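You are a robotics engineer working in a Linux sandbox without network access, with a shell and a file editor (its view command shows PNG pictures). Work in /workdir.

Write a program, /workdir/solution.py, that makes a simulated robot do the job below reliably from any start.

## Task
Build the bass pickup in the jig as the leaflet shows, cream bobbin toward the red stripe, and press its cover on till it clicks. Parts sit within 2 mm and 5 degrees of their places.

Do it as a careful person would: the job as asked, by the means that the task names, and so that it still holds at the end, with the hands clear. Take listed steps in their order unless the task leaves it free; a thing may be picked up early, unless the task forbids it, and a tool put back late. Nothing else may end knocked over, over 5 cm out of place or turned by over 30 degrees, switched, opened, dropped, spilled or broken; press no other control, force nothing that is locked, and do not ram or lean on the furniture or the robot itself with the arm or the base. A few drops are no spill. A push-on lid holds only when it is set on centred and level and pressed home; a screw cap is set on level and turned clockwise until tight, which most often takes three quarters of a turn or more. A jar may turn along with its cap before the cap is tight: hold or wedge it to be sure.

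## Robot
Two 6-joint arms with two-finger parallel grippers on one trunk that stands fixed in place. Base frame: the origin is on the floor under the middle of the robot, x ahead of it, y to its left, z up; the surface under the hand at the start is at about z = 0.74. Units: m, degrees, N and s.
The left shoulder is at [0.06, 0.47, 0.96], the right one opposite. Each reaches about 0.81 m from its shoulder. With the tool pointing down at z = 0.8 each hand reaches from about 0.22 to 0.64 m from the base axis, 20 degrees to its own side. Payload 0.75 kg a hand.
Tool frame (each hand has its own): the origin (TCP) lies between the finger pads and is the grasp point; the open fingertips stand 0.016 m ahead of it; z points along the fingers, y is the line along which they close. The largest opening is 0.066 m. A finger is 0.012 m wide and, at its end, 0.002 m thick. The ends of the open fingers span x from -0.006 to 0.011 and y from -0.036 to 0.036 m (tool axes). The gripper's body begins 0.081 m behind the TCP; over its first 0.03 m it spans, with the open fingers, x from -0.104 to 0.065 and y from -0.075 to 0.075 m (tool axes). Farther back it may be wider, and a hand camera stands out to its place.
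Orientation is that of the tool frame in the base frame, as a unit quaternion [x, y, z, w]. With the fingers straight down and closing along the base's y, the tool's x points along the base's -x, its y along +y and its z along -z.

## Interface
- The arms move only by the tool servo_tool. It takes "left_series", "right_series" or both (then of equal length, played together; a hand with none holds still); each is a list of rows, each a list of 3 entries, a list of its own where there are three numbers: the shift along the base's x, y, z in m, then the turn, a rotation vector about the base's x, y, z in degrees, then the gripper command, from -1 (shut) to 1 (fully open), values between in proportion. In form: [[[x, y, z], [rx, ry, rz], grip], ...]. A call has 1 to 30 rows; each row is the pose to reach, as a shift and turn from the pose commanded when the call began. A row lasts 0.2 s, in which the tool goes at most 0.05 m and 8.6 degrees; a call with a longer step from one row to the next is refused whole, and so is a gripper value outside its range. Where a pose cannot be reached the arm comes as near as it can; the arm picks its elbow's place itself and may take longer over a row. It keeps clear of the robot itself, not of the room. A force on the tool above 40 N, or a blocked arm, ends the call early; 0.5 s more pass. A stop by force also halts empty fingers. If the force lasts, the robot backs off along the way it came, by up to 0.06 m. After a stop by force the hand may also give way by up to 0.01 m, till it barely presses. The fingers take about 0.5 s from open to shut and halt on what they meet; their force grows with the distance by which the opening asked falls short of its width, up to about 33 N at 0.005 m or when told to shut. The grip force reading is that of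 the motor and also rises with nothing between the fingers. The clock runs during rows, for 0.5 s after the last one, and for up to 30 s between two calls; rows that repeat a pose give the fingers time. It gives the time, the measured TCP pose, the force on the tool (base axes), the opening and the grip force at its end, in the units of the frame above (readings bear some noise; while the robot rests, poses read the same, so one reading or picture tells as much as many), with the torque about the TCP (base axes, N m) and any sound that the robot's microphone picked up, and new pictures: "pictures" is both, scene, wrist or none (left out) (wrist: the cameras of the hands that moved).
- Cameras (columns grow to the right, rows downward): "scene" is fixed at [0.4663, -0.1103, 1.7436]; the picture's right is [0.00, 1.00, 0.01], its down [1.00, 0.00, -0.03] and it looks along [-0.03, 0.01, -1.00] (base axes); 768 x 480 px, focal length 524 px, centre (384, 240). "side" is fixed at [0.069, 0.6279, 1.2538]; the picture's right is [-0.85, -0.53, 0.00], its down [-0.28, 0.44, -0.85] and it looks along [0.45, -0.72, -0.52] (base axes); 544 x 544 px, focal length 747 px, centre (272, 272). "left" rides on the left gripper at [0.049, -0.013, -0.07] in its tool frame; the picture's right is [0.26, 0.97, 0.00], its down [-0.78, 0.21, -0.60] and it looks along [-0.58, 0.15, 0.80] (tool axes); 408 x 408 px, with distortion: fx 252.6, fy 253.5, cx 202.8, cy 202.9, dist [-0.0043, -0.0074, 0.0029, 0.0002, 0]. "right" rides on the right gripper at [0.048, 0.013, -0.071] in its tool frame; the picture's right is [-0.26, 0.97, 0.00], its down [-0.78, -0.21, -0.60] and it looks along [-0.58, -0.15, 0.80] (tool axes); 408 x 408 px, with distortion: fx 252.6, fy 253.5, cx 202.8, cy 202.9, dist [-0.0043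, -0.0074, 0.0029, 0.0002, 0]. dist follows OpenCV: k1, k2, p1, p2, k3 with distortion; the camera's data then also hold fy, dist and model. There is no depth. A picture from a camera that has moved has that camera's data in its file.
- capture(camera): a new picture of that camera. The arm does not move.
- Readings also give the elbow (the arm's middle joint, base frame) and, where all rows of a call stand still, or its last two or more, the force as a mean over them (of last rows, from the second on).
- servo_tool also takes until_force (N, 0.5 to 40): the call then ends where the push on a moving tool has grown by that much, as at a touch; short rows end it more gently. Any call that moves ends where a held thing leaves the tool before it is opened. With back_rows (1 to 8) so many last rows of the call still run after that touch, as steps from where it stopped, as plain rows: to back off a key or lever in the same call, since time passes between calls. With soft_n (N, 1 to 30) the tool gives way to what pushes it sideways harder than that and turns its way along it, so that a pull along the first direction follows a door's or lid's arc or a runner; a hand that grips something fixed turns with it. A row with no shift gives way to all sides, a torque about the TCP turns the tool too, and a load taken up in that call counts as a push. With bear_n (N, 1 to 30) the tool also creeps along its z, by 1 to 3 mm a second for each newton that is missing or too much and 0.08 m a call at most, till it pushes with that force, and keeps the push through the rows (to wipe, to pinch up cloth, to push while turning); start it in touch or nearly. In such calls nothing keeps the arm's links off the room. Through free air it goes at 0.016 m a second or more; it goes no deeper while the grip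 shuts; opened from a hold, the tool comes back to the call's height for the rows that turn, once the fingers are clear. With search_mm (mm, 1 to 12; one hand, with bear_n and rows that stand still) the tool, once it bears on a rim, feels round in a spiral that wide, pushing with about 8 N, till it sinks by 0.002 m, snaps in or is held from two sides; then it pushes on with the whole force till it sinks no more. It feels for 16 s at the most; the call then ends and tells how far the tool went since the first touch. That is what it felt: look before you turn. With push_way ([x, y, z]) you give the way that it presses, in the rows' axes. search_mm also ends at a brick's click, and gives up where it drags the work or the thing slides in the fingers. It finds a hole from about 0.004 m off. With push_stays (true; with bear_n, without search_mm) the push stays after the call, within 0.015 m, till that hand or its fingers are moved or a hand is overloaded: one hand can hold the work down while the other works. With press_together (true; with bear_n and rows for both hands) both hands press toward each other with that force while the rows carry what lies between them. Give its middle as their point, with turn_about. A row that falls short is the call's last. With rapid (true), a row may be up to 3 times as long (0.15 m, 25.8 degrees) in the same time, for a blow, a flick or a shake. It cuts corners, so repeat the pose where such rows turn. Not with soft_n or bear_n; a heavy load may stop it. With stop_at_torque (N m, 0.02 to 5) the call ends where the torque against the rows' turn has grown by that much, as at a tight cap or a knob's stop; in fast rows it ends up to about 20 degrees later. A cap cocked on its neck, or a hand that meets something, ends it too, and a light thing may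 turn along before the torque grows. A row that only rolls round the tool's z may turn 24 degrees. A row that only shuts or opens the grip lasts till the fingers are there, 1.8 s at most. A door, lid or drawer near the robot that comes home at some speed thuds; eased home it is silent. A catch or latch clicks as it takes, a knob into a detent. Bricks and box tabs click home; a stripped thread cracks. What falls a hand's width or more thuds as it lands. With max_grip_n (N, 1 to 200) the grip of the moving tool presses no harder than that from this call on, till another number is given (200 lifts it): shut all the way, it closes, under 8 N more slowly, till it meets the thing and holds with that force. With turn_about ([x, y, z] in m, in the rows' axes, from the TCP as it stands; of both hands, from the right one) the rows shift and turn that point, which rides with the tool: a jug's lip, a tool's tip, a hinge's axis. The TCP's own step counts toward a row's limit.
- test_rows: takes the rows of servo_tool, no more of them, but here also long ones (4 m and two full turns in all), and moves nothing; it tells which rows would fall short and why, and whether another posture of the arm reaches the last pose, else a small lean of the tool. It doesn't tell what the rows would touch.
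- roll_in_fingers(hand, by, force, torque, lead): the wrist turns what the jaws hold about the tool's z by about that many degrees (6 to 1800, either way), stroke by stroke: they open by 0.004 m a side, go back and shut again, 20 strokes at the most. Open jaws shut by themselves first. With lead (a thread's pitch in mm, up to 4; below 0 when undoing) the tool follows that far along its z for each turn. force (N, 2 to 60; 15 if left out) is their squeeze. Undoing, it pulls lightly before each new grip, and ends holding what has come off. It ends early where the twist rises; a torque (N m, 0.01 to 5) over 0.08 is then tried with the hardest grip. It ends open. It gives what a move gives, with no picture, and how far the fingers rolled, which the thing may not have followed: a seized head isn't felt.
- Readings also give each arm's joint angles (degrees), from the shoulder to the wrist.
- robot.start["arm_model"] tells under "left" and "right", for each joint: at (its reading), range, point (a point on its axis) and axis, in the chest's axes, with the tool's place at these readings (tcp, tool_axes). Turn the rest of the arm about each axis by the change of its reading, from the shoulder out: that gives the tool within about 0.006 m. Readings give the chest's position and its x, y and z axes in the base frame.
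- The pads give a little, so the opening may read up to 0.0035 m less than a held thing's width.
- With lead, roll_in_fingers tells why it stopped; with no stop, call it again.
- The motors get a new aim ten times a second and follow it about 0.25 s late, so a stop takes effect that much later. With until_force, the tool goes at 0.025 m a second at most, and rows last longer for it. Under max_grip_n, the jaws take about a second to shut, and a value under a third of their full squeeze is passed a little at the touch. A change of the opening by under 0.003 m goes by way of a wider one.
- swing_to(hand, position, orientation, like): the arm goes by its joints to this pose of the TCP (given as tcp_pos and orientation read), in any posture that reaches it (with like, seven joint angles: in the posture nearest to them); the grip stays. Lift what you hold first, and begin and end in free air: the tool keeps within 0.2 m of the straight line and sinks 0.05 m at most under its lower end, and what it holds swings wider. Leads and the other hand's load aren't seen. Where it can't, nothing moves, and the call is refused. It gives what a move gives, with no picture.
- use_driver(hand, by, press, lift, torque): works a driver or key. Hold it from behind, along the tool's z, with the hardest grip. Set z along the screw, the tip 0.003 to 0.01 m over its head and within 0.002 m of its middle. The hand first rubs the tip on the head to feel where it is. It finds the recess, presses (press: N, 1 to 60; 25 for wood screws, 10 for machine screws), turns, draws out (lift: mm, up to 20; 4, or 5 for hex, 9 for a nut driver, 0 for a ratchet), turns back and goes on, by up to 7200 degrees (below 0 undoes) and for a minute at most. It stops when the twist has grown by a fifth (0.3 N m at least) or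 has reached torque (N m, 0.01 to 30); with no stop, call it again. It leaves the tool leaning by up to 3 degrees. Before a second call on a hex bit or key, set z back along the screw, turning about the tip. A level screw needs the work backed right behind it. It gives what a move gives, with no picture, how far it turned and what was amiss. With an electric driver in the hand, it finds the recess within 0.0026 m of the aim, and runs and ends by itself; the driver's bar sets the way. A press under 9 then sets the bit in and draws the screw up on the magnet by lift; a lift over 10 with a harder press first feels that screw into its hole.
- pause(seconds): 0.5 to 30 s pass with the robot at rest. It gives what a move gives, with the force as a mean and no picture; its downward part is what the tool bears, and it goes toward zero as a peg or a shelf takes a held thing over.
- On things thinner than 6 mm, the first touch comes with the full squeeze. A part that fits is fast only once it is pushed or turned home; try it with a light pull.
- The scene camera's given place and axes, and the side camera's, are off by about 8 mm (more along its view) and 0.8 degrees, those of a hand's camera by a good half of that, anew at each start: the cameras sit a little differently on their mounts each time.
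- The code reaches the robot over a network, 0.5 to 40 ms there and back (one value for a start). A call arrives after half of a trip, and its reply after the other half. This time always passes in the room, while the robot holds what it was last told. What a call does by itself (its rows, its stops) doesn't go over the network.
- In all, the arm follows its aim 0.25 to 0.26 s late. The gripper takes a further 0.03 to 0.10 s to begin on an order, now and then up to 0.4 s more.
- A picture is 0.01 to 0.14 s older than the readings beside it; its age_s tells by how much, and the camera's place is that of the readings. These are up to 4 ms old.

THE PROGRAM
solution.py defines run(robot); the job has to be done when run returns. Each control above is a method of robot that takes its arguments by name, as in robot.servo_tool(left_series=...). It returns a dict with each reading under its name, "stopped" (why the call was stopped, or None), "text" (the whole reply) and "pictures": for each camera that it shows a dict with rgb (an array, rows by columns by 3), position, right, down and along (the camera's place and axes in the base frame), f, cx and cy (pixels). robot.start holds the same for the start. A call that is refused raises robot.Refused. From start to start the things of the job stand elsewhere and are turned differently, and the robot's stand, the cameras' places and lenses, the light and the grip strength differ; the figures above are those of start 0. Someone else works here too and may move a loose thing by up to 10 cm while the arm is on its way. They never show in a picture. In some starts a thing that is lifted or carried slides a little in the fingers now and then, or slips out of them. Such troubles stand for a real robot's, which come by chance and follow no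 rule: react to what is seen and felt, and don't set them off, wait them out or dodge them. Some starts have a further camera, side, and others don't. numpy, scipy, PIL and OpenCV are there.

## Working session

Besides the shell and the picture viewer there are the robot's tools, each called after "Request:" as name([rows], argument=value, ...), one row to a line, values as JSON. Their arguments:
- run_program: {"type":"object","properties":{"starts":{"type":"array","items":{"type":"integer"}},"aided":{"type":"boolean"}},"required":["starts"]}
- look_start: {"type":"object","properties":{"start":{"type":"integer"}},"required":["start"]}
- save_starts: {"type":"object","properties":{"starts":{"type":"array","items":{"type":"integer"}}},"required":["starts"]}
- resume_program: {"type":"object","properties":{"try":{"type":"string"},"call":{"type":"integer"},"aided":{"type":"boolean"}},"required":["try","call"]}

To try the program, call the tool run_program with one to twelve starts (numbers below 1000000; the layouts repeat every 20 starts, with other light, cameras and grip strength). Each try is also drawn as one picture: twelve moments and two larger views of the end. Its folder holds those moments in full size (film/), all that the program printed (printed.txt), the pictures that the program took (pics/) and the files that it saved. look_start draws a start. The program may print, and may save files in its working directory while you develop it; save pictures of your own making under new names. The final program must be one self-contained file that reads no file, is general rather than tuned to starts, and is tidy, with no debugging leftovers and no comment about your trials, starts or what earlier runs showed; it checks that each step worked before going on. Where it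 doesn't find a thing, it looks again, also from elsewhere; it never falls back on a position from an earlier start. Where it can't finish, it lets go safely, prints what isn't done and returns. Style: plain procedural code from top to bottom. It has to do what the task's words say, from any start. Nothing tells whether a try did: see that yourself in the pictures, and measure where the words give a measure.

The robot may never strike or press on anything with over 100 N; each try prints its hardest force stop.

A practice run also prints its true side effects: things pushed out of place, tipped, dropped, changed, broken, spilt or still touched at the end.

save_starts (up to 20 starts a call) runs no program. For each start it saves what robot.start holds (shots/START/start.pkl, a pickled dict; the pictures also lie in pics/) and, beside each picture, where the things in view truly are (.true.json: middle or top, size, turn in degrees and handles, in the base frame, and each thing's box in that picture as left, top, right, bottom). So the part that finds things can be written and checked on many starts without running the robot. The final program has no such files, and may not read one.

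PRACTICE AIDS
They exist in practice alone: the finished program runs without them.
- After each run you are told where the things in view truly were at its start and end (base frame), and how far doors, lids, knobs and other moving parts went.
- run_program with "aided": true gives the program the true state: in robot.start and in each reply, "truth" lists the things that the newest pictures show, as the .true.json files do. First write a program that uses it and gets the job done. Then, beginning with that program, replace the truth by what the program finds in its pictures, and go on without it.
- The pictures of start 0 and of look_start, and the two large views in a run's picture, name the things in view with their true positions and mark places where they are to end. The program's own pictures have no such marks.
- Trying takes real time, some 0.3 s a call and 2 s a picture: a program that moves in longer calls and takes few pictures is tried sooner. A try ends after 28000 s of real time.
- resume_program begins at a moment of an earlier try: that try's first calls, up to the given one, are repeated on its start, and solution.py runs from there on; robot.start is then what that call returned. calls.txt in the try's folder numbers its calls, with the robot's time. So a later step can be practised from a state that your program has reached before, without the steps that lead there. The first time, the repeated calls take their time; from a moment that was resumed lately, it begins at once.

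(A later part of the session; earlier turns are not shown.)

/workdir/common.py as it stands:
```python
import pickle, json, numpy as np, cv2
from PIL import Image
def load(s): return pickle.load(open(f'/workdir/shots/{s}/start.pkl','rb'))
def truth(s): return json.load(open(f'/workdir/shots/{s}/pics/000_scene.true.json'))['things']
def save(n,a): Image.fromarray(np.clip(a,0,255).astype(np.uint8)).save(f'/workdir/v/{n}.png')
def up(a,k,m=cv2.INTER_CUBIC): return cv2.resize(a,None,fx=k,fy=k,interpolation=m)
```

View /workdir/v/leaf0.png

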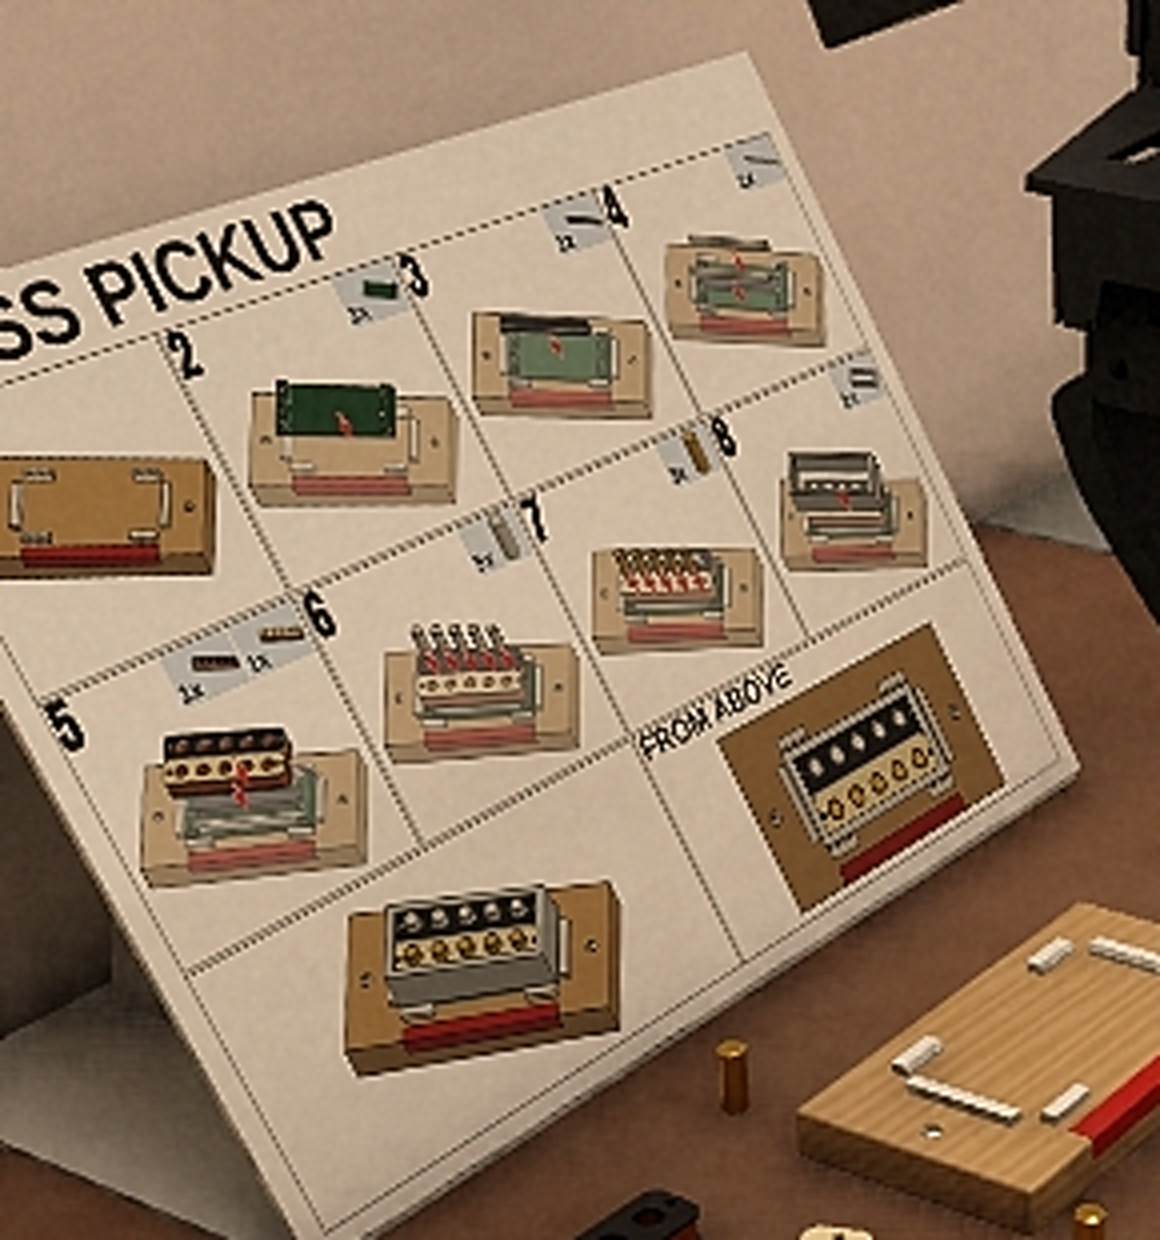

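View /workdir/v/sc0big.png

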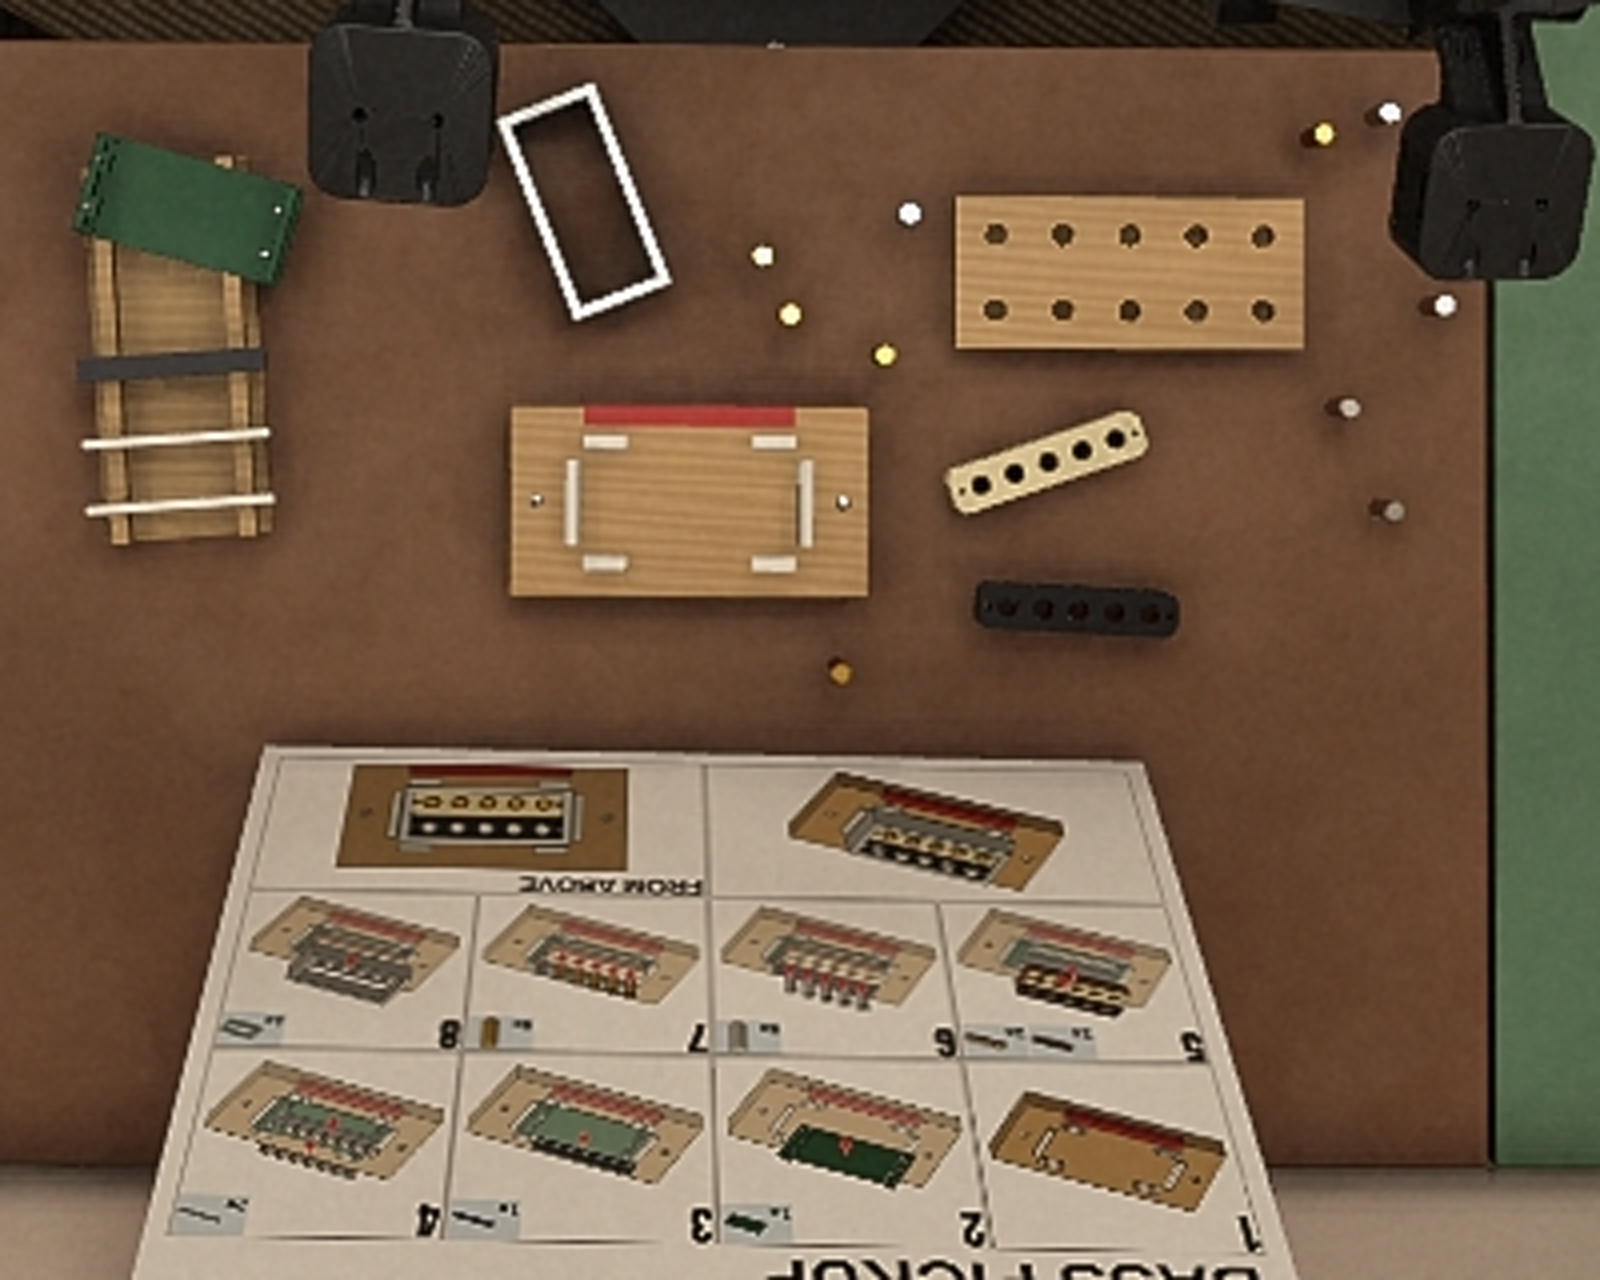

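View /workdir/v/sc0.png

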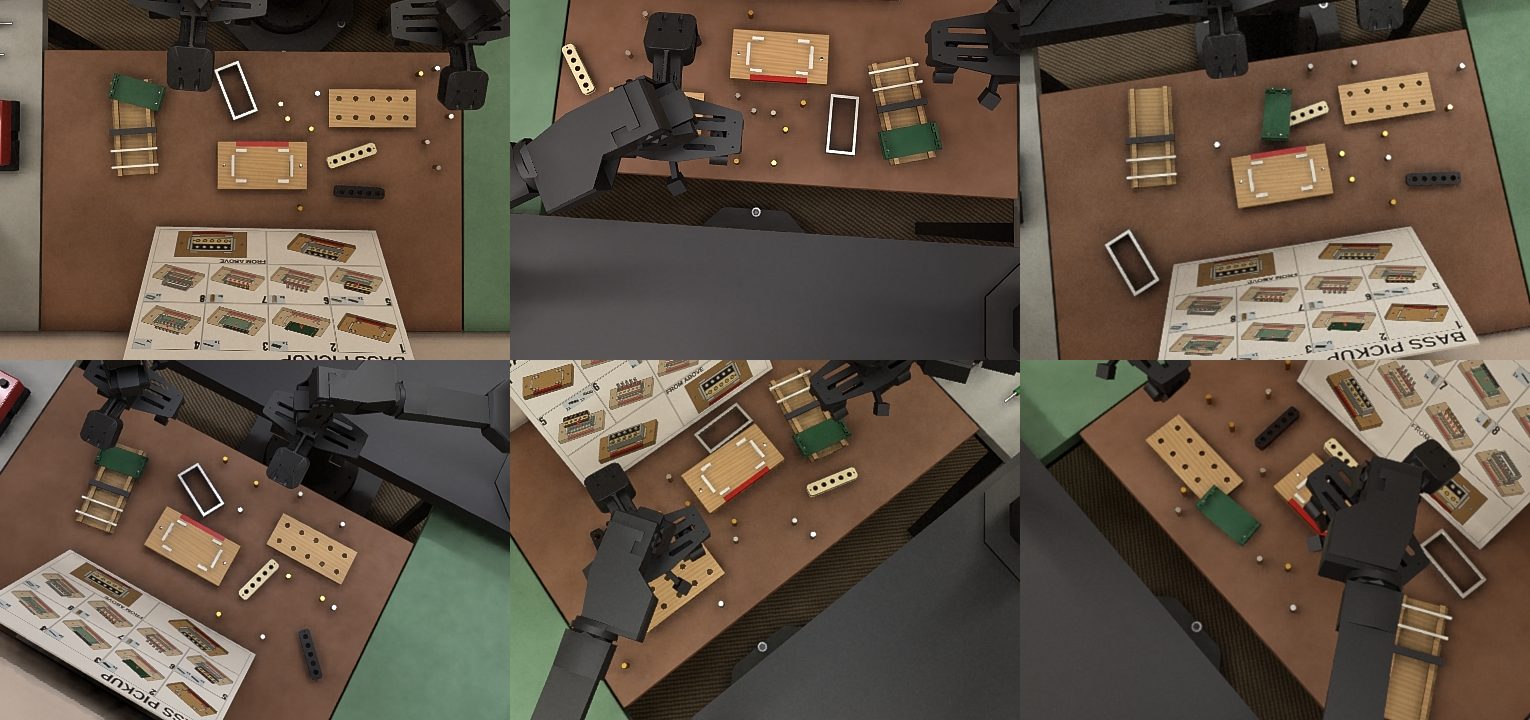

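```bash
cd /workdir; cat >> common.py <<'E'
def proj(c,P):
    d=np.asarray(P,float)-c['position']
    z=d@c['along']; x=d@c['right']/z; y=d@c['down']/z
    if 'dist' in c:
        k1,k2,p1,p2,k3=c['dist']; r=x*x+y*y; s=1+k1*r+k2*r*r+k3*r**3
        x,y=x*s+2*p1*x*y+p2*(r+2*x*x), y*s+p1*(r+2*y*y)+2*p2*x*y
    return np.stack([c['f']*x+c['cx'],c.get('fy',c['f'])*y+c['cy']],-1)
def rect(c,z,x0=0.25,x1=0.72,y0=-0.52,y1=0.42,res=0.0018):
    xs=np.arange(x1,x0,-res); ys=np.arange(y1,y0,-res)
    X,Y=np.meshgrid(xs,ys,indexing='ij')
    uv=proj(c,np.stack([X,Y,X*0+z],-1)).astype(np.float32)
    return cv2.remap(c['rgb'],uv[...,0]-.5,uv[...,1]-.5,cv2.INTER_CUBIC)
E
python3 -c "
from common import *
ims=[]
for s in range(20):
    d=load(s); c=d['pictures']['scene']
    a=rect(c,0.75).copy(); cv2.putText(a,str(s),(5,20),0,.7,(255,255,0),2); ims.append(a)
    print(s,c['position'],c['along'],c['f'],c['rgb'].shape,'dist' in c,d['left_tcp_pos'],d['right_tcp_pos'],d['chest position'],d['pictures']['side']['position'],d['pictures']['left']['f'],d['pictures']['right']['f'])
ims.append(ims[0]*0)
save('r0',np.vstack([np.hstack(ims[i:i+3]) for i in (0,3,6,9)]))
save('r1',np.vstack([np.hstack(ims[i:i+3]) for i in (12,15,18)]))
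for s in range(20):
    print(s)
    for t in truth(s):
        if 'pole' not in t['name']: print('   ',t['name'],t['centre'],t['size'],t['yaw'],t['tilt'],t['foot_top_z'])
    print('    ',[(t['name'][0],*t['centre'],t['tilt']) for t in truth(s) if 'pole' in t['name']])
"
```

```text
0 [ 0.4663 -0.1103  1.7436] [-0.0302  0.0094 -0.9995] 524.4 (480, 768, 3) False [0.3279, 0.1344, 1.0267] [0.3079, -0.1758, 1.0865] [0.0001, 0.0, 0.96] [0.069  0.6279 1.2538] 252.6 252.6
1 [ 0.1895 -0.031   1.7305] [ 0.1678  0.0117 -0.9858] 572.1 (480, 768, 3) False [0.2797, 0.0771, 1.07] [0.3781, -0.2628, 1.0736] [-0.0001, 0.0, 0.9601] [-0.1899 -0.5303  1.2385] 252.6 252.6
2 [ 0.5719 -0.0655  1.8015] [-0.1887  0.0314 -0.9815] 587.5 (480, 768, 3) False [0.2729, 0.0997, 1.0678] [0.2785, -0.082, 1.0612] [0.0002, -0.0, 0.96] [0.0803 0.8077 1.1151] 252.6 252.6
3 [0.6296 0.1087 2.0575] [-0.2298 -0.1277 -0.9648] 659.4 (480, 768, 3) False [0.2869, 0.0449, 1.0715] [0.352, -0.226, 1.0487] [-0.0002, 0.0001, 0.9602] [-0.2376  0.4972  1.2138] 252.6 252.6
4 [0.1646 0.022  1.733 ] [ 0.2456 -0.1949 -0.9496] 568.6 (480, 768, 3) False [0.3487, 0.0612, 0.9771] [0.3702, -0.293, 1.0156] [-0.0001, 0.0001, 0.9601] [ 0.2103 -0.8675  1.1639] 252.6 252.6
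5 [ 0.1704 -0.3361  1.7039] [ 0.2653  0.2863 -0.9207] 632.0 (480, 768, 3) False [0.3439, 0.0832, 1.0298] [0.3813, -0.2388, 0.9957] [-0.0, -0.0002, 0.9601] [ 0.1697 -0.8904  1.2162] 252.6 252.6
6 [0.5979 0.0281 1.7954] [-0.1717 -0.1581 -0.9724] 608.8 (480, 768, 3) False [0.3468, 0.0706, 1.0049] [0.3533, -0.2241, 1.0485] [-0.0, 0.0001, 0.96] [0.1418 0.7609 1.1111] 252.6 252.6
7 [ 0.5598 -0.2054  1.7541] [-0.1379  0.044  -0.9895] 659.4 (480, 768, 3) False [0.3404, 0.0983, 0.9846] [0.3104, -0.1717, 1.0652] [0.0001, -0.0, 0.9602] [ 2.0000e-04 -7.7140e-01  1.2434e+00] 252.6 252.6
8 [0.5506 0.041  1.6924] [-0.1886 -0.1735 -0.9666] 537.8 (480, 768, 3) False [0.3453, 0.0792, 1.0272] [0.3581, -0.2162, 1.0604] [-0.0, -0.0001, 0.9599] [ 0.0745 -0.7869  1.1452] 252.6 252.6
9 [ 0.187  -0.701   1.3781] [ 0.3146  0.7531 -0.5778] 656.6 (480, 768, 3) False [0.4114, 0.2983, 0.9968] [0.3397, -0.0973, 0.9781] [0.0, -0.0, 0.9601] [0.3422 1.0087 1.0583] 252.6 252.6
10 [ 0.1341 -0.1748  1.7345] [ 0.2798  0.1608 -0.9465] 659.4 (480, 768, 3) False [0.3565, 0.2187, 1.0469] [0.3479, -0.0663, 1.0205] [-0.0001, 0.0002, 0.96] [ 0.2028 -0.8031  1.181 ] 252.6 252.6
11 [ 0.4868 -0.0115  1.7616] [-0.1028 -0.0363 -0.994 ] 583.6 (480, 768, 3) False [0.3128, 0.1661, 1.073] [0.3352, -0.1152, 1.0428] [0.0, 0.0001, 0.9599] [0.1781 0.7896 1.0843] 252.6 252.6
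12 [ 0.0123 -0.0399  1.7907] [ 0.32   -0.0056 -0.9474] 647.1 (480, 768, 3) False [0.3636, 0.2071, 1.0321] [0.3339, -0.1183, 1.02] [0.0, -0.0001, 0.9601] [0.0025 0.741  1.2547] 252.6 252.6
13 [ 0.5787 -0.2024  1.701 ] [-0.247   0.1165 -0.962 ] 586.0 (480, 768, 3) False [0.2745, 0.0942, 1.0797] [0.3761, -0.1829, 0.9927] [0.0001, 0.0001, 0.9598] [0.1152 0.6988 1.1347] 252.6 252.6
14 [ 0.653  -0.0669  1.7883] [-0.2853  0.04   -0.9576] 571.0 (480, 768, 3) False [0.3351, 0.1143, 0.9982] [0.329, -0.1314, 1.0484] [0.0001, -0.0001, 0.9602] [-0.2211  0.9589  1.3984] 252.6 252.6
15 [0.1712 0.336  1.7046] [ 0.2003 -0.2639 -0.9435] 477.8 (480, 768, 3) False [0.3115, 0.3805, 1.0748] [0.2878, -0.0323, 1.0688] [-0.0001, 0.0001, 0.96] [ 0.1102 -1.0618  1.1001] 252.6 252.6
16 [ 0.2309 -0.0569  1.7302] [ 0.2025 -0.1342 -0.97  ] 618.5 (480, 768, 3) False [0.2887, -0.0182, 0.954] [0.3171, -0.374, 1.0547] [-0.0001, -0.0001, 0.9602] [-4.0000e-04 -7.9200e-01  1.2216e+00] 252.6 252.6
17 [ 0.5787 -0.0127  1.7016] [-0.1495 -0.1852 -0.9713] 526.0 (480, 768, 3) False [0.2879, 0.0339, 1.077] [0.3536, -0.2228, 1.0336] [0.0, 0.0002, 0.9599] [ 0.1386 -0.8895  1.0854] 252.6 252.6
18 [0.1379 0.2654 1.7304] [ 0.2573 -0.2961 -0.9198] 659.4 (480, 768, 3) False [0.4492, 0.2626, 0.9794] [0.3373, -0.1074, 1.0411] [-0.0001, 0.0001, 0.96] [ 0.1061 -0.8638  1.1445] 252.6 252.6
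19 [0.5616 0.1595 2.1042] [-0.1272 -0.1563 -0.9795] 659.4 (480, 768, 3) False [0.3589, 0.2151, 1.0355] [0.3175, -0.1572, 1.0618] [-0.0001, 0.0002, 0.9599] [0.0574 0.78   1.1434] 252.6 252.6
0
    pickup base plate [0.39, -0.328, 0.762] [0.102, 0.049, 0.016] 75.0 0 [0.754, 0.769]
    ferrite bar [0.463, -0.335, 0.757] [0.088, 0.012, 0.006] -86.0 0 [0.754, 0.76]
    spacer strip [0.498, -0.333, 0.757] [0.088, 0.004, 0.006] -86.0 0 [0.754, 0.76]
    spacer strip [0.529, -0.33, 0.757] [0.088, 0.004, 0.006] -86.0 0 [0.754, 0.76]
    cream bobbin [0.507, 0.081, 0.746] [0.096, 0.021, 0.013] 109.0 0 [0.74, 0.753]
    black bobbin [0.578, 0.096, 0.746] [0.096, 0.021, 0.013] 87.0 0 [0.74, 0.753]
     [('g', 0.607, -0.018, 0.752, 0), ('g', 0.438, -0.043, 0.752, 0), ('g', 0.351, 0.21, 0.752, 0), ('g', 0.457, 0.002, 0.752, 0), ('g', 0.41, -0.056, 0.752, 0), ('s', 0.432, 0.267, 0.752, 0), ('s', 0.481, 0.222, 0.752, 0), ('s', 0.34, 0.241, 0.752, 0), ('s', 0.39, 0.014, 0.752, 0), ('s', 0.529, 0.243, 0.752, 0)]
1
    pickup base plate [0.343, -0.271, 0.762] [0.102, 0.049, 0.016] -75.0 0 [0.754, 0.769]
    ferrite bar [0.403, -0.256, 0.757] [0.088, 0.012, 0.006] -75.0 0 [0.754, 0.76]
    spacer strip [0.437, -0.247, 0.757] [0.088, 0.004, 0.006] -75.0 0 [0.754, 0.76]
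    spacer strip [0.467, -0.239, 0.757] [0.088, 0.004, 0.006] -75.0 0 [0.754, 0.76]
    cream bobbin [0.433, 0.313, 0.746] [0.096, 0.021, 0.013] 32.0 0 [0.74, 0.753]
    black bobbin [0.486, 0.148, 0.746] [0.096, 0.021, 0.013] -68.0 0 [0.74, 0.753]
     [('g', 0.288, 0.022, 0.752, 0), ('g', 0.552, 0.017, 0.752, 0), ('g', 0.289, -0.041, 0.752, 0), ('g', 0.347, -0.058, 0.752, 0), ('g', 0.396, -0.085, 0.752, 0), ('s', 0.377, -0.001, 0.752, 0), ('s', 0.538, 0.202, 0.752, 0), ('s', 0.464, 0.225, 0.752, 0), ('s', 0.401, 0.028, 0.752, 0), ('s', 0.375, -0.035, 0.752, 0)]
2
    pickup base plate [0.364, -0.031, 0.759] [0.102, 0.049, 0.016] -13.0 12 [0.74, 0.779]
    ferrite bar [0.376, -0.263, 0.757] [0.088, 0.012, 0.006] -94.0 0 [0.754, 0.76]
    spacer strip [0.411, -0.265, 0.757] [0.088, 0.004, 0.006] -94.0 0 [0.754, 0.76]
    spacer strip [0.442, -0.267, 0.757] [0.088, 0.004, 0.006] -94.0 0 [0.754, 0.76]
    cream bobbin [0.374, 0.015, 0.746] [0.096, 0.021, 0.013] -79.0 0 [0.74, 0.753]
    black bobbin [0.524, 0.225, 0.746] [0.096, 0.021, 0.013] -97.0 0 [0.74, 0.753]
     [('g', 0.455, 0.071, 0.752, 0), ('g', 0.403, 0.277, 0.752, 0), ('g', 0.503, 0.081, 0.752, 0), ('g', 0.432, 0.154, 0.752, 0), ('g', 0.553, 0.145, 0.752, 0), ('s', 0.294, 0.124, 0.752, 0), ('s', 0.405, -0.145, 0.752, 0), ('s', 0.289, 0.043, 0.752, 0), ('s', 0.331, 0.315, 0.752, 0), ('s', 0.475, 0.151, 0.752, 0)]
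3
    pickup base plate [0.395, -0.305, 0.762] [0.102, 0.049, 0.016] -81.0 0 [0.754, 0.769]
    ferrite bar [0.456, -0.295, 0.757] [0.088, 0.012, 0.006] -81.0 0 [0.754, 0.76]
    spacer strip [0.491, -0.29, 0.757] [0.088, 0.004, 0.006] -81.0 0 [0.754, 0.76]
    spacer strip [0.522, -0.285, 0.757] [0.088, 0.004, 0.006] -81.0 0 [0.754, 0.76]
    cream bobbin [0.471, 0.057, 0.746] [0.096, 0.021, 0.013] -16.0 0 [0.74, 0.753]
    black bobbin [0.549, 0.211, 0.746] [0.096, 0.021, 0.013] 44.0 0 [0.74, 0.753]
     [('g', 0.568, 0.022, 0.752, 0), ('g', 0.29, -0.12, 0.752, 0), ('g', 0.446, 0.183, 0.752, 0), ('g', 0.305, -0.04, 0.752, 0), ('g', 0.439, 0.105, 0.752, 0), ('s', 0.564, 0.116, 0.752, 0), ('s', 0.296, 0.152, 0.752, 0), ('s', 0.45, 0.21, 0.752, 0), ('s', 0.282, 0.049, 0.752, 0), ('s', 0.369, -0.041, 0.752, 0)]
4
    pickup base plate [0.426, -0.308, 0.762] [0.102, 0.049, 0.016] -101.0 0 [0.754, 0.769]
    ferrite bar [0.487, -0.32, 0.757] [0.088, 0.012, 0.006] -101.0 0 [0.754, 0.76]
    spacer strip [0.521, -0.327, 0.757] [0.088, 0.004, 0.006] -101.0 0 [0.754, 0.76]
    spacer strip [0.552, -0.332, 0.757] [0.088, 0.004, 0.006] -101.0 0 [0.754, 0.76]
    cream bobbin [0.346, -0.267, 0.746] [0.096, 0.021, 0.013] -105.0 0 [0.74, 0.753]
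    black bobbin [0.486, 0.132, 0.746] [0.096, 0.021, 0.013] 170.0 0 [0.74, 0.753]
     [('g', 0.469, -0.033, 0.752, 0), ('g', 0.484, 0.016, 0.752, 0), ('g', 0.309, 0.206, 0.752, 0), ('g', 0.385, 0.213, 0.752, 0), ('g', 0.393, -0.08, 0.752, 0), ('s', 0.329, -0.165, 0.752, 0), ('s', 0.366, -0.063, 0.752, 0), ('s', 0.289, -0.175, 0.752, 0), ('s', 0.292, 0.023, 0.752, 0), ('s', 0.531, -0.036, 0.752, 0)]
5
    pickup base plate [0.346, -0.042, 0.756] [0.102, 0.049, 0.016] -82.0 9 [0.74, 0.772]
    ferrite bar [0.406, -0.39, 0.757] [0.088, 0.012, 0.006] -58.0 0 [0.754, 0.76]
    spacer strip [0.435, -0.371, 0.757] [0.088, 0.004, 0.006] -58.0 0 [0.754, 0.76]
    spacer strip [0.462, -0.355, 0.757] [0.088, 0.004, 0.006] -58.0 0 [0.754, 0.76]
    cream bobbin [0.554, -0.103, 0.746] [0.096, 0.021, 0.013] -94.0 0 [0.74, 0.753]
    black bobbin [0.512, 0.023, 0.746] [0.096, 0.021, 0.013] -177.0 0 [0.74, 0.753]
     [('g', 0.46, 0.141, 0.752, 0), ('g', 0.319, 0.037, 0.752, 0), ('g', 0.454, 0.074, 0.752, 0), ('g', 0.609, 0.1, 0.752, 0), ('g', 0.358, -0.169, 0.752, 0), ('s', 0.32, -0.221, 0.752, 0), ('s', 0.543, 0.079, 0.752, 0), ('s', 0.437, -0.024, 0.752, 0), ('s', 0.291, 0.016, 0.752, 0), ('s', 0.334, -0.131, 0.752, 0)]
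6
    pickup base plate [0.372, -0.07, 0.748] [0.102, 0.049, 0.016] -95.0 0 [0.74, 0.755]
    ferrite bar [0.483, -0.249, 0.757] [0.088, 0.012, 0.006] -96.0 0 [0.754, 0.76]
    spacer strip [0.518, -0.253, 0.757] [0.088, 0.004, 0.006] -96.0 0 [0.754, 0.76]
    spacer strip [0.549, -0.257, 0.757] [0.088, 0.004, 0.006] -96.0 0 [0.754, 0.76]
    cream bobbin [0.517, 0.202, 0.746] [0.096, 0.021, 0.013] -78.0 0 [0.74, 0.753]
    black bobbin [0.564, -0.041, 0.746] [0.096, 0.021, 0.013] 87.0 0 [0.74, 0.753]
     [('g', 0.379, 0.252, 0.752, 0), ('g', 0.294, 0.221, 0.752, 0), ('g', 0.548, -0.126, 0.752, 0), ('g', 0.418, 0.228, 0.752, 0), ('g', 0.551, 0.031, 0.752, 0), ('s', 0.48, 0.004, 0.752, 0), ('s', 0.374, -0.174, 0.752, 0), ('s', 0.292, -0.059, 0.752, 0), ('s', 0.333, -0.215, 0.752, 0), ('s', 0.359, 0.005, 0.752, 0)]
7
    pickup base plate [0.394, -0.363, 0.762] [0.102, 0.049, 0.016] -80.0 0 [0.754, 0.769]
    ferrite bar [0.455, -0.352, 0.757] [0.088, 0.012, 0.006] -80.0 0 [0.754, 0.76]
    spacer strip [0.49, -0.346, 0.757] [0.088, 0.004, 0.006] -80.0 0 [0.754, 0.76]
    spacer strip [0.52, -0.341, 0.757] [0.088, 0.004, 0.006] -80.0 0 [0.754, 0.76]
    cream bobbin [0.644, 0.172, 0.746] [0.096, 0.021, 0.013] 56.0 0 [0.74, 0.753]
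    black bobbin [0.429, -0.222, 0.746] [0.096, 0.021, 0.013] 89.0 0 [0.74, 0.753]
     [('g', 0.435, -0.047, 0.752, 0), ('g', 0.392, 0.184, 0.752, 0), ('g', 0.536, 0.129, 0.752, 0), ('g', 0.558, -0.268, 0.752, 0), ('g', 0.525, 0.033, 0.752, 0), ('s', 0.348, 0.158, 0.752, 0), ('s', 0.559, -0.031, 0.752, 0), ('s', 0.436, -0.1, 0.752, 0), ('s', 0.384, -0.113, 0.752, 0), ('s', 0.483, -0.028, 0.752, 0)]
8
    pickup base plate [0.399, -0.167, 0.748] [0.102, 0.049, 0.016] -63.0 0 [0.74, 0.755]
    ferrite bar [0.388, -0.309, 0.757] [0.088, 0.012, 0.006] -82.0 0 [0.754, 0.76]
    spacer strip [0.422, -0.304, 0.757] [0.088, 0.004, 0.006] -82.0 0 [0.754, 0.76]
    spacer strip [0.453, -0.3, 0.757] [0.088, 0.004, 0.006] -82.0 0 [0.754, 0.76]
    cream bobbin [0.555, -0.071, 0.746] [0.096, 0.021, 0.013] -102.0 0 [0.74, 0.753]
    black bobbin [0.513, 0.164, 0.746] [0.096, 0.021, 0.013] 9.0 0 [0.74, 0.753]
     [('g', 0.287, -0.071, 0.752, 0), ('g', 0.388, -0.081, 0.752, 0), ('g', 0.392, -0.048, 0.752, 0), ('g', 0.561, 0.019, 0.752, 0), ('g', 0.438, 0.116, 0.752, 0), ('s', 0.447, 0.056, 0.752, 0), ('s', 0.349, -0.05, 0.752, 0), ('s', 0.567, 0.105, 0.752, 0), ('s', 0.305, -0.031, 0.752, 0), ('s', 0.393, 0.211, 0.745, 90)]
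9
    pickup base plate [0.305, -0.197, 0.759] [0.102, 0.049, 0.016] 60.0 13 [0.74, 0.777]
    ferrite bar [0.387, -0.186, 0.757] [0.088, 0.012, 0.006] -118.0 0 [0.754, 0.76]
    spacer strip [0.418, -0.202, 0.757] [0.088, 0.004, 0.006] -118.0 0 [0.754, 0.76]
    spacer strip [0.445, -0.217, 0.757] [0.088, 0.004, 0.006] -118.0 0 [0.754, 0.76]
    cream bobbin [0.534, 0.427, 0.746] [0.096, 0.021, 0.013] -90.0 0 [0.74, 0.753]
    black bobbin [0.507, 0.163, 0.746] [0.096, 0.021, 0.013] -15.0 0 [0.74, 0.753]
     [('g', 0.301, 0.047, 0.752, 0), ('g', 0.658, 0.296, 0.752, 0), ('g', 0.289, 0.275, 0.752, 0), ('g', 0.304, 0.239, 0.752, 0), ('g', 0.468, 0.274, 0.752, 0), ('s', 0.301, 0.166, 0.752, 0), ('s', 0.463, 0.221, 0.752, 0), ('s', 0.382, 0.027, 0.752, 0), ('s', 0.354, 0.085, 0.752, 0), ('s', 0.346, 0.057, 0.752, 0)]
10
    pickup base plate [0.547, -0.113, 0.748] [0.102, 0.049, 0.016] 89.0 0 [0.74, 0.755]
    ferrite bar [0.455, -0.276, 0.757] [0.088, 0.012, 0.006] -76.0 0 [0.754, 0.76]
    spacer strip [0.489, -0.267, 0.757] [0.088, 0.004, 0.006] -76.0 0 [0.754, 0.76]
    spacer strip [0.519, -0.26, 0.757] [0.088, 0.004, 0.006] -76.0 0 [0.754, 0.76]
    cream bobbin [0.585, 0.273, 0.746] [0.096, 0.021, 0.013] 137.0 0 [0.74, 0.753]
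    black bobbin [0.495, 0.149, 0.746] [0.096, 0.021, 0.013] -34.0 0 [0.74, 0.753]
     [('g', 0.529, 0.085, 0.752, 0), ('g', 0.346, 0.314, 0.752, 0), ('g', 0.318, 0.275, 0.752, 0), ('g', 0.388, -0.016, 0.752, 0), ('g', 0.428, 0.105, 0.752, 0), ('s', 0.453, 0.211, 0.752, 0), ('s', 0.291, 0.071, 0.752, 0), ('s', 0.488, 0.217, 0.752, 0), ('s', 0.405, 0.034, 0.752, 0), ('s', 0.391, 0.275, 0.752, 0)]
11
    pickup base plate [0.362, -0.019, 0.748] [0.102, 0.049, 0.016] 96.0 0 [0.74, 0.755]
    ferrite bar [0.384, -0.278, 0.757] [0.088, 0.012, 0.006] -111.0 0 [0.754, 0.76]
    spacer strip [0.416, -0.291, 0.757] [0.088, 0.004, 0.006] -111.0 0 [0.754, 0.76]
    spacer strip [0.445, -0.302, 0.757] [0.088, 0.004, 0.006] -111.0 0 [0.754, 0.76]
    cream bobbin [0.469, 0.122, 0.746] [0.096, 0.021, 0.013] -80.0 0 [0.74, 0.753]
    black bobbin [0.312, 0.022, 0.746] [0.096, 0.021, 0.013] 92.0 0 [0.74, 0.753]
     [('g', 0.572, 0.252, 0.752, 0), ('g', 0.532, -0.032, 0.752, 0), ('g', 0.551, 0.099, 0.752, 0), ('g', 0.525, 0.192, 0.752, 0), ('g', 0.396, 0.057, 0.752, 0), ('s', 0.298, -0.126, 0.752, 0), ('s', 0.427, 0.145, 0.752, 0), ('s', 0.444, 0.216, 0.752, 0), ('s', 0.42, 0.284, 0.752, 0), ('s', 0.296, 0.202, 0.752, 0)]
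12
    pickup base plate [0.359, -0.125, 0.748] [0.102, 0.049, 0.016] 159.0 0 [0.74, 0.755]
    ferrite bar [0.398, -0.257, 0.757] [0.088, 0.012, 0.006] -81.0 0 [0.754, 0.76]
    spacer strip [0.433, -0.251, 0.757] [0.088, 0.004, 0.006] -81.0 0 [0.754, 0.76]
    spacer strip [0.463, -0.246, 0.757] [0.088, 0.004, 0.006] -81.0 0 [0.754, 0.76]
    cream bobbin [0.603, 0.27, 0.746] [0.096, 0.021, 0.013] 118.0 0 [0.74, 0.753]
    black bobbin [0.336, -0.001, 0.746] [0.096, 0.021, 0.013] -43.0 0 [0.74, 0.753]
     [('g', 0.505, 0.22, 0.752, 0), ('g', 0.445, 0.275, 0.752, 0), ('g', 0.556, 0.116, 0.752, 0), ('g', 0.309, 0.198, 0.752, 0), ('g', 0.292, 0.08, 0.752, 0), ('s', 0.549, 0.154, 0.752, 0), ('s', 0.459, 0.102, 0.752, 0), ('s', 0.377, 0.298, 0.752, 0), ('s', 0.543, 0.073, 0.752, 0), ('s', 0.458, 0.136, 0.752, 0)]
13
    pickup base plate [0.355, -0.074, 0.748] [0.102, 0.049, 0.016] 25.0 0 [0.74, 0.755]
    ferrite bar [0.386, -0.33, 0.757] [0.088, 0.012, 0.006] -97.0 0 [0.754, 0.76]
    spacer strip [0.421, -0.334, 0.757] [0.088, 0.004, 0.006] -97.0 0 [0.754, 0.76]
    spacer strip [0.452, -0.338, 0.757] [0.088, 0.004, 0.006] -97.0 0 [0.754, 0.76]
    cream bobbin [0.48, 0.213, 0.746] [0.096, 0.021, 0.013] -90.0 0 [0.74, 0.753]
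    black bobbin [0.523, 0.064, 0.746] [0.096, 0.021, 0.013] -80.0 0 [0.74, 0.753]
     [('g', 0.309, 0.047, 0.752, 0), ('g', 0.471, 0.027, 0.752, 0), ('g', 0.438, 0.065, 0.752, 0), ('g', 0.534, 0.194, 0.752, 0), ('g', 0.475, 0.059, 0.752, 0), ('s', 0.567, -0.13, 0.752, 0), ('s', 0.39, -0.007, 0.752, 0), ('s', 0.478, 0.117, 0.752, 0), ('s', 0.292, 0.195, 0.752, 0), ('s', 0.287, 0.084, 0.752, 0)]
14
    pickup base plate [0.335, -0.03, 0.748] [0.102, 0.049, 0.016] -20.0 0 [0.74, 0.755]
    ferrite bar [0.387, -0.27, 0.757] [0.088, 0.012, 0.006] -64.0 0 [0.754, 0.76]
    spacer strip [0.419, -0.255, 0.757] [0.088, 0.004, 0.006] -64.0 0 [0.754, 0.76]
    spacer strip [0.447, -0.241, 0.757] [0.088, 0.004, 0.006] -64.0 0 [0.754, 0.76]
    cream bobbin [0.516, 0.273, 0.746] [0.096, 0.021, 0.013] -170.0 0 [0.74, 0.753]
    black bobbin [0.531, 0.13, 0.746] [0.096, 0.021, 0.013] 76.0 0 [0.74, 0.753]
     [('g', 0.397, 0.036, 0.752, 0), ('g', 0.429, 0.183, 0.752, 0), ('g', 0.672, 0.24, 0.752, 0), ('g', 0.375, -0.144, 0.752, 0), ('g', 0.549, -0.013, 0.752, 0), ('s', 0.498, 0.215, 0.752, 0), ('s', 0.412, -0.035, 0.752, 0), ('s', 0.444, 0.307, 0.752, 0), ('s', 0.35, -0.1, 0.752, 0), ('s', 0.438, 0.087, 0.752, 0)]
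15
    pickup base plate [0.322, -0.018, 0.748] [0.102, 0.049, 0.016] 108.0 0 [0.74, 0.755]
    ferrite bar [0.393, -0.152, 0.757] [0.088, 0.012, 0.006] -78.0 0 [0.754, 0.76]
    spacer strip [0.427, -0.145, 0.757] [0.088, 0.004, 0.006] -78.0 0 [0.754, 0.76]
    spacer strip [0.457, -0.139, 0.757] [0.088, 0.004, 0.006] -78.0 0 [0.754, 0.76]
    cream bobbin [0.613, 0.311, 0.746] [0.096, 0.021, 0.013] 117.0 0 [0.74, 0.753]
    black bobbin [0.557, 0.048, 0.746] [0.096, 0.021, 0.013] 68.0 0 [0.74, 0.753]
     [('g', 0.503, 0.18, 0.752, 0), ('g', 0.333, 0.372, 0.752, 0), ('g', 0.4, 0.003, 0.752, 0), ('g', 0.466, 0.169, 0.752, 0), ('g', 0.361, 0.331, 0.752, 0), ('s', 0.395, -0.028, 0.752, 0), ('s', 0.548, 0.299, 0.752, 0), ('s', 0.293, 0.368, 0.752, 0), ('s', 0.283, 0.176, 0.752, 0), ('s', 0.302, 0.285, 0.752, 0)]
16
    pickup base plate [0.421, -0.436, 0.748] [0.102, 0.049, 0.016] -173.0 0 [0.74, 0.755]
    ferrite bar [0.455, -0.34, 0.757] [0.088, 0.012, 0.006] -93.0 0 [0.754, 0.76]
    spacer strip [0.49, -0.342, 0.757] [0.088, 0.004, 0.006] -93.0 0 [0.754, 0.76]
    spacer strip [0.521, -0.343, 0.757] [0.088, 0.004, 0.006] -93.0 0 [0.754, 0.76]
    cream bobbin [0.57, 0.092, 0.746] [0.096, 0.021, 0.013] -176.0 0 [0.74, 0.753]
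    black bobbin [0.399, -0.109, 0.746] [0.096, 0.021, 0.013] 138.0 0 [0.74, 0.753]
     [('g', 0.604, -0.119, 0.752, 0), ('g', 0.407, -0.176, 0.752, 0), ('g', 0.59, 0.152, 0.752, 0), ('g', 0.339, 0.192, 0.752, 0), ('g', 0.468, -0.253, 0.752, 0), ('s', 0.416, -0.262, 0.752, 0), ('s', 0.477, 0.163, 0.752, 0), ('s', 0.343, 0.163, 0.752, 0), ('s', 0.434, -0.198, 0.752, 0), ('s', 0.609, -0.243, 0.752, 0)]
17
    pickup base plate [0.35, -0.243, 0.748] [0.102, 0.049, 0.016] -93.0 0 [0.74, 0.755]
    ferrite bar [0.466, -0.345, 0.757] [0.088, 0.012, 0.006] -87.0 0 [0.754, 0.76]
    spacer strip [0.501, -0.343, 0.757] [0.088, 0.004, 0.006] -87.0 0 [0.754, 0.76]
    spacer strip [0.532, -0.342, 0.757] [0.088, 0.004, 0.006] -87.0 0 [0.754, 0.76]
    cream bobbin [0.457, 0.042, 0.746] [0.096, 0.021, 0.013] 89.0 0 [0.74, 0.753]
    black bobbin [0.504, 0.035, 0.746] [0.096, 0.021, 0.013] 86.0 0 [0.74, 0.753]
     [('g', 0.379, -0.16, 0.752, 0), ('g', 0.446, 0.15, 0.752, 0), ('g', 0.4, -0.087, 0.752, 0), ('g', 0.408, -0.048, 0.752, 0), ('g', 0.564, 0.006, 0.752, 0), ('s', 0.592, 0.101, 0.752, 0), ('s', 0.568, -0.15, 0.752, 0), ('s', 0.294, -0.01, 0.752, 0), ('s', 0.313, -0.095, 0.752, 0), ('s', 0.427, -0.134, 0.752, 0)]
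18
    pickup base plate [0.318, 0.007, 0.748] [0.102, 0.049, 0.016] -74.0 0 [0.74, 0.755]
    ferrite bar [0.448, -0.209, 0.757] [0.088, 0.012, 0.006] -83.0 0 [0.754, 0.76]
    spacer strip [0.482, -0.205, 0.757] [0.088, 0.004, 0.006] -83.0 0 [0.754, 0.76]
    spacer strip [0.513, -0.201, 0.757] [0.088, 0.004, 0.006] -83.0 0 [0.754, 0.76]
    cream bobbin [0.294, -0.082, 0.746] [0.096, 0.021, 0.013] -83.0 0 [0.74, 0.753]
    black bobbin [0.515, 0.286, 0.746] [0.096, 0.021, 0.013] 174.0 0 [0.74, 0.753]
     [('g', 0.372, -0.096, 0.752, 0), ('g', 0.443, 0.125, 0.752, 0), ('g', 0.285, 0.188, 0.752, 0), ('g', 0.499, 0.094, 0.752, 0), ('g', 0.435, 0.169, 0.752, 0), ('s', 0.395, 0.029, 0.752, 0), ('s', 0.413, 0.084, 0.752, 0), ('s', 0.527, -0.044, 0.752, 0), ('s', 0.455, 0.242, 0.752, 0), ('s', 0.298, 0.089, 0.752, 0)]
19
    pickup base plate [0.343, -0.195, 0.762] [0.102, 0.049, 0.016] -118.0 0 [0.754, 0.769]
    ferrite bar [0.398, -0.224, 0.757] [0.088, 0.012, 0.006] -118.0 0 [0.754, 0.76]
    spacer strip [0.429, -0.241, 0.757] [0.088, 0.004, 0.006] -118.0 0 [0.754, 0.76]
    spacer strip [0.456, -0.255, 0.757] [0.088, 0.004, 0.006] -118.0 0 [0.754, 0.76]
    cream bobbin [0.481, 0.237, 0.746] [0.096, 0.021, 0.013] -85.0 0 [0.74, 0.753]
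    black bobbin [0.377, 0.004, 0.746] [0.096, 0.021, 0.013] -84.0 0 [0.74, 0.753]
     [('g', 0.513, 0.097, 0.752, 0), ('g', 0.35, 0.296, 0.752, 0), ('g', 0.397, 0.295, 0.752, 0), ('g', 0.619, 0.217, 0.752, 0), ('g', 0.3, -0.067, 0.752, 0), ('s', 0.494, 0.052, 0.752, 0), ('s', 0.543, 0.158, 0.752, 0), ('s', 0.505, 0.131, 0.752, 0), ('s', 0.321, -0.036, 0.752, 0), ('s', 0.576, 0.226, 0.752, 0)]
```

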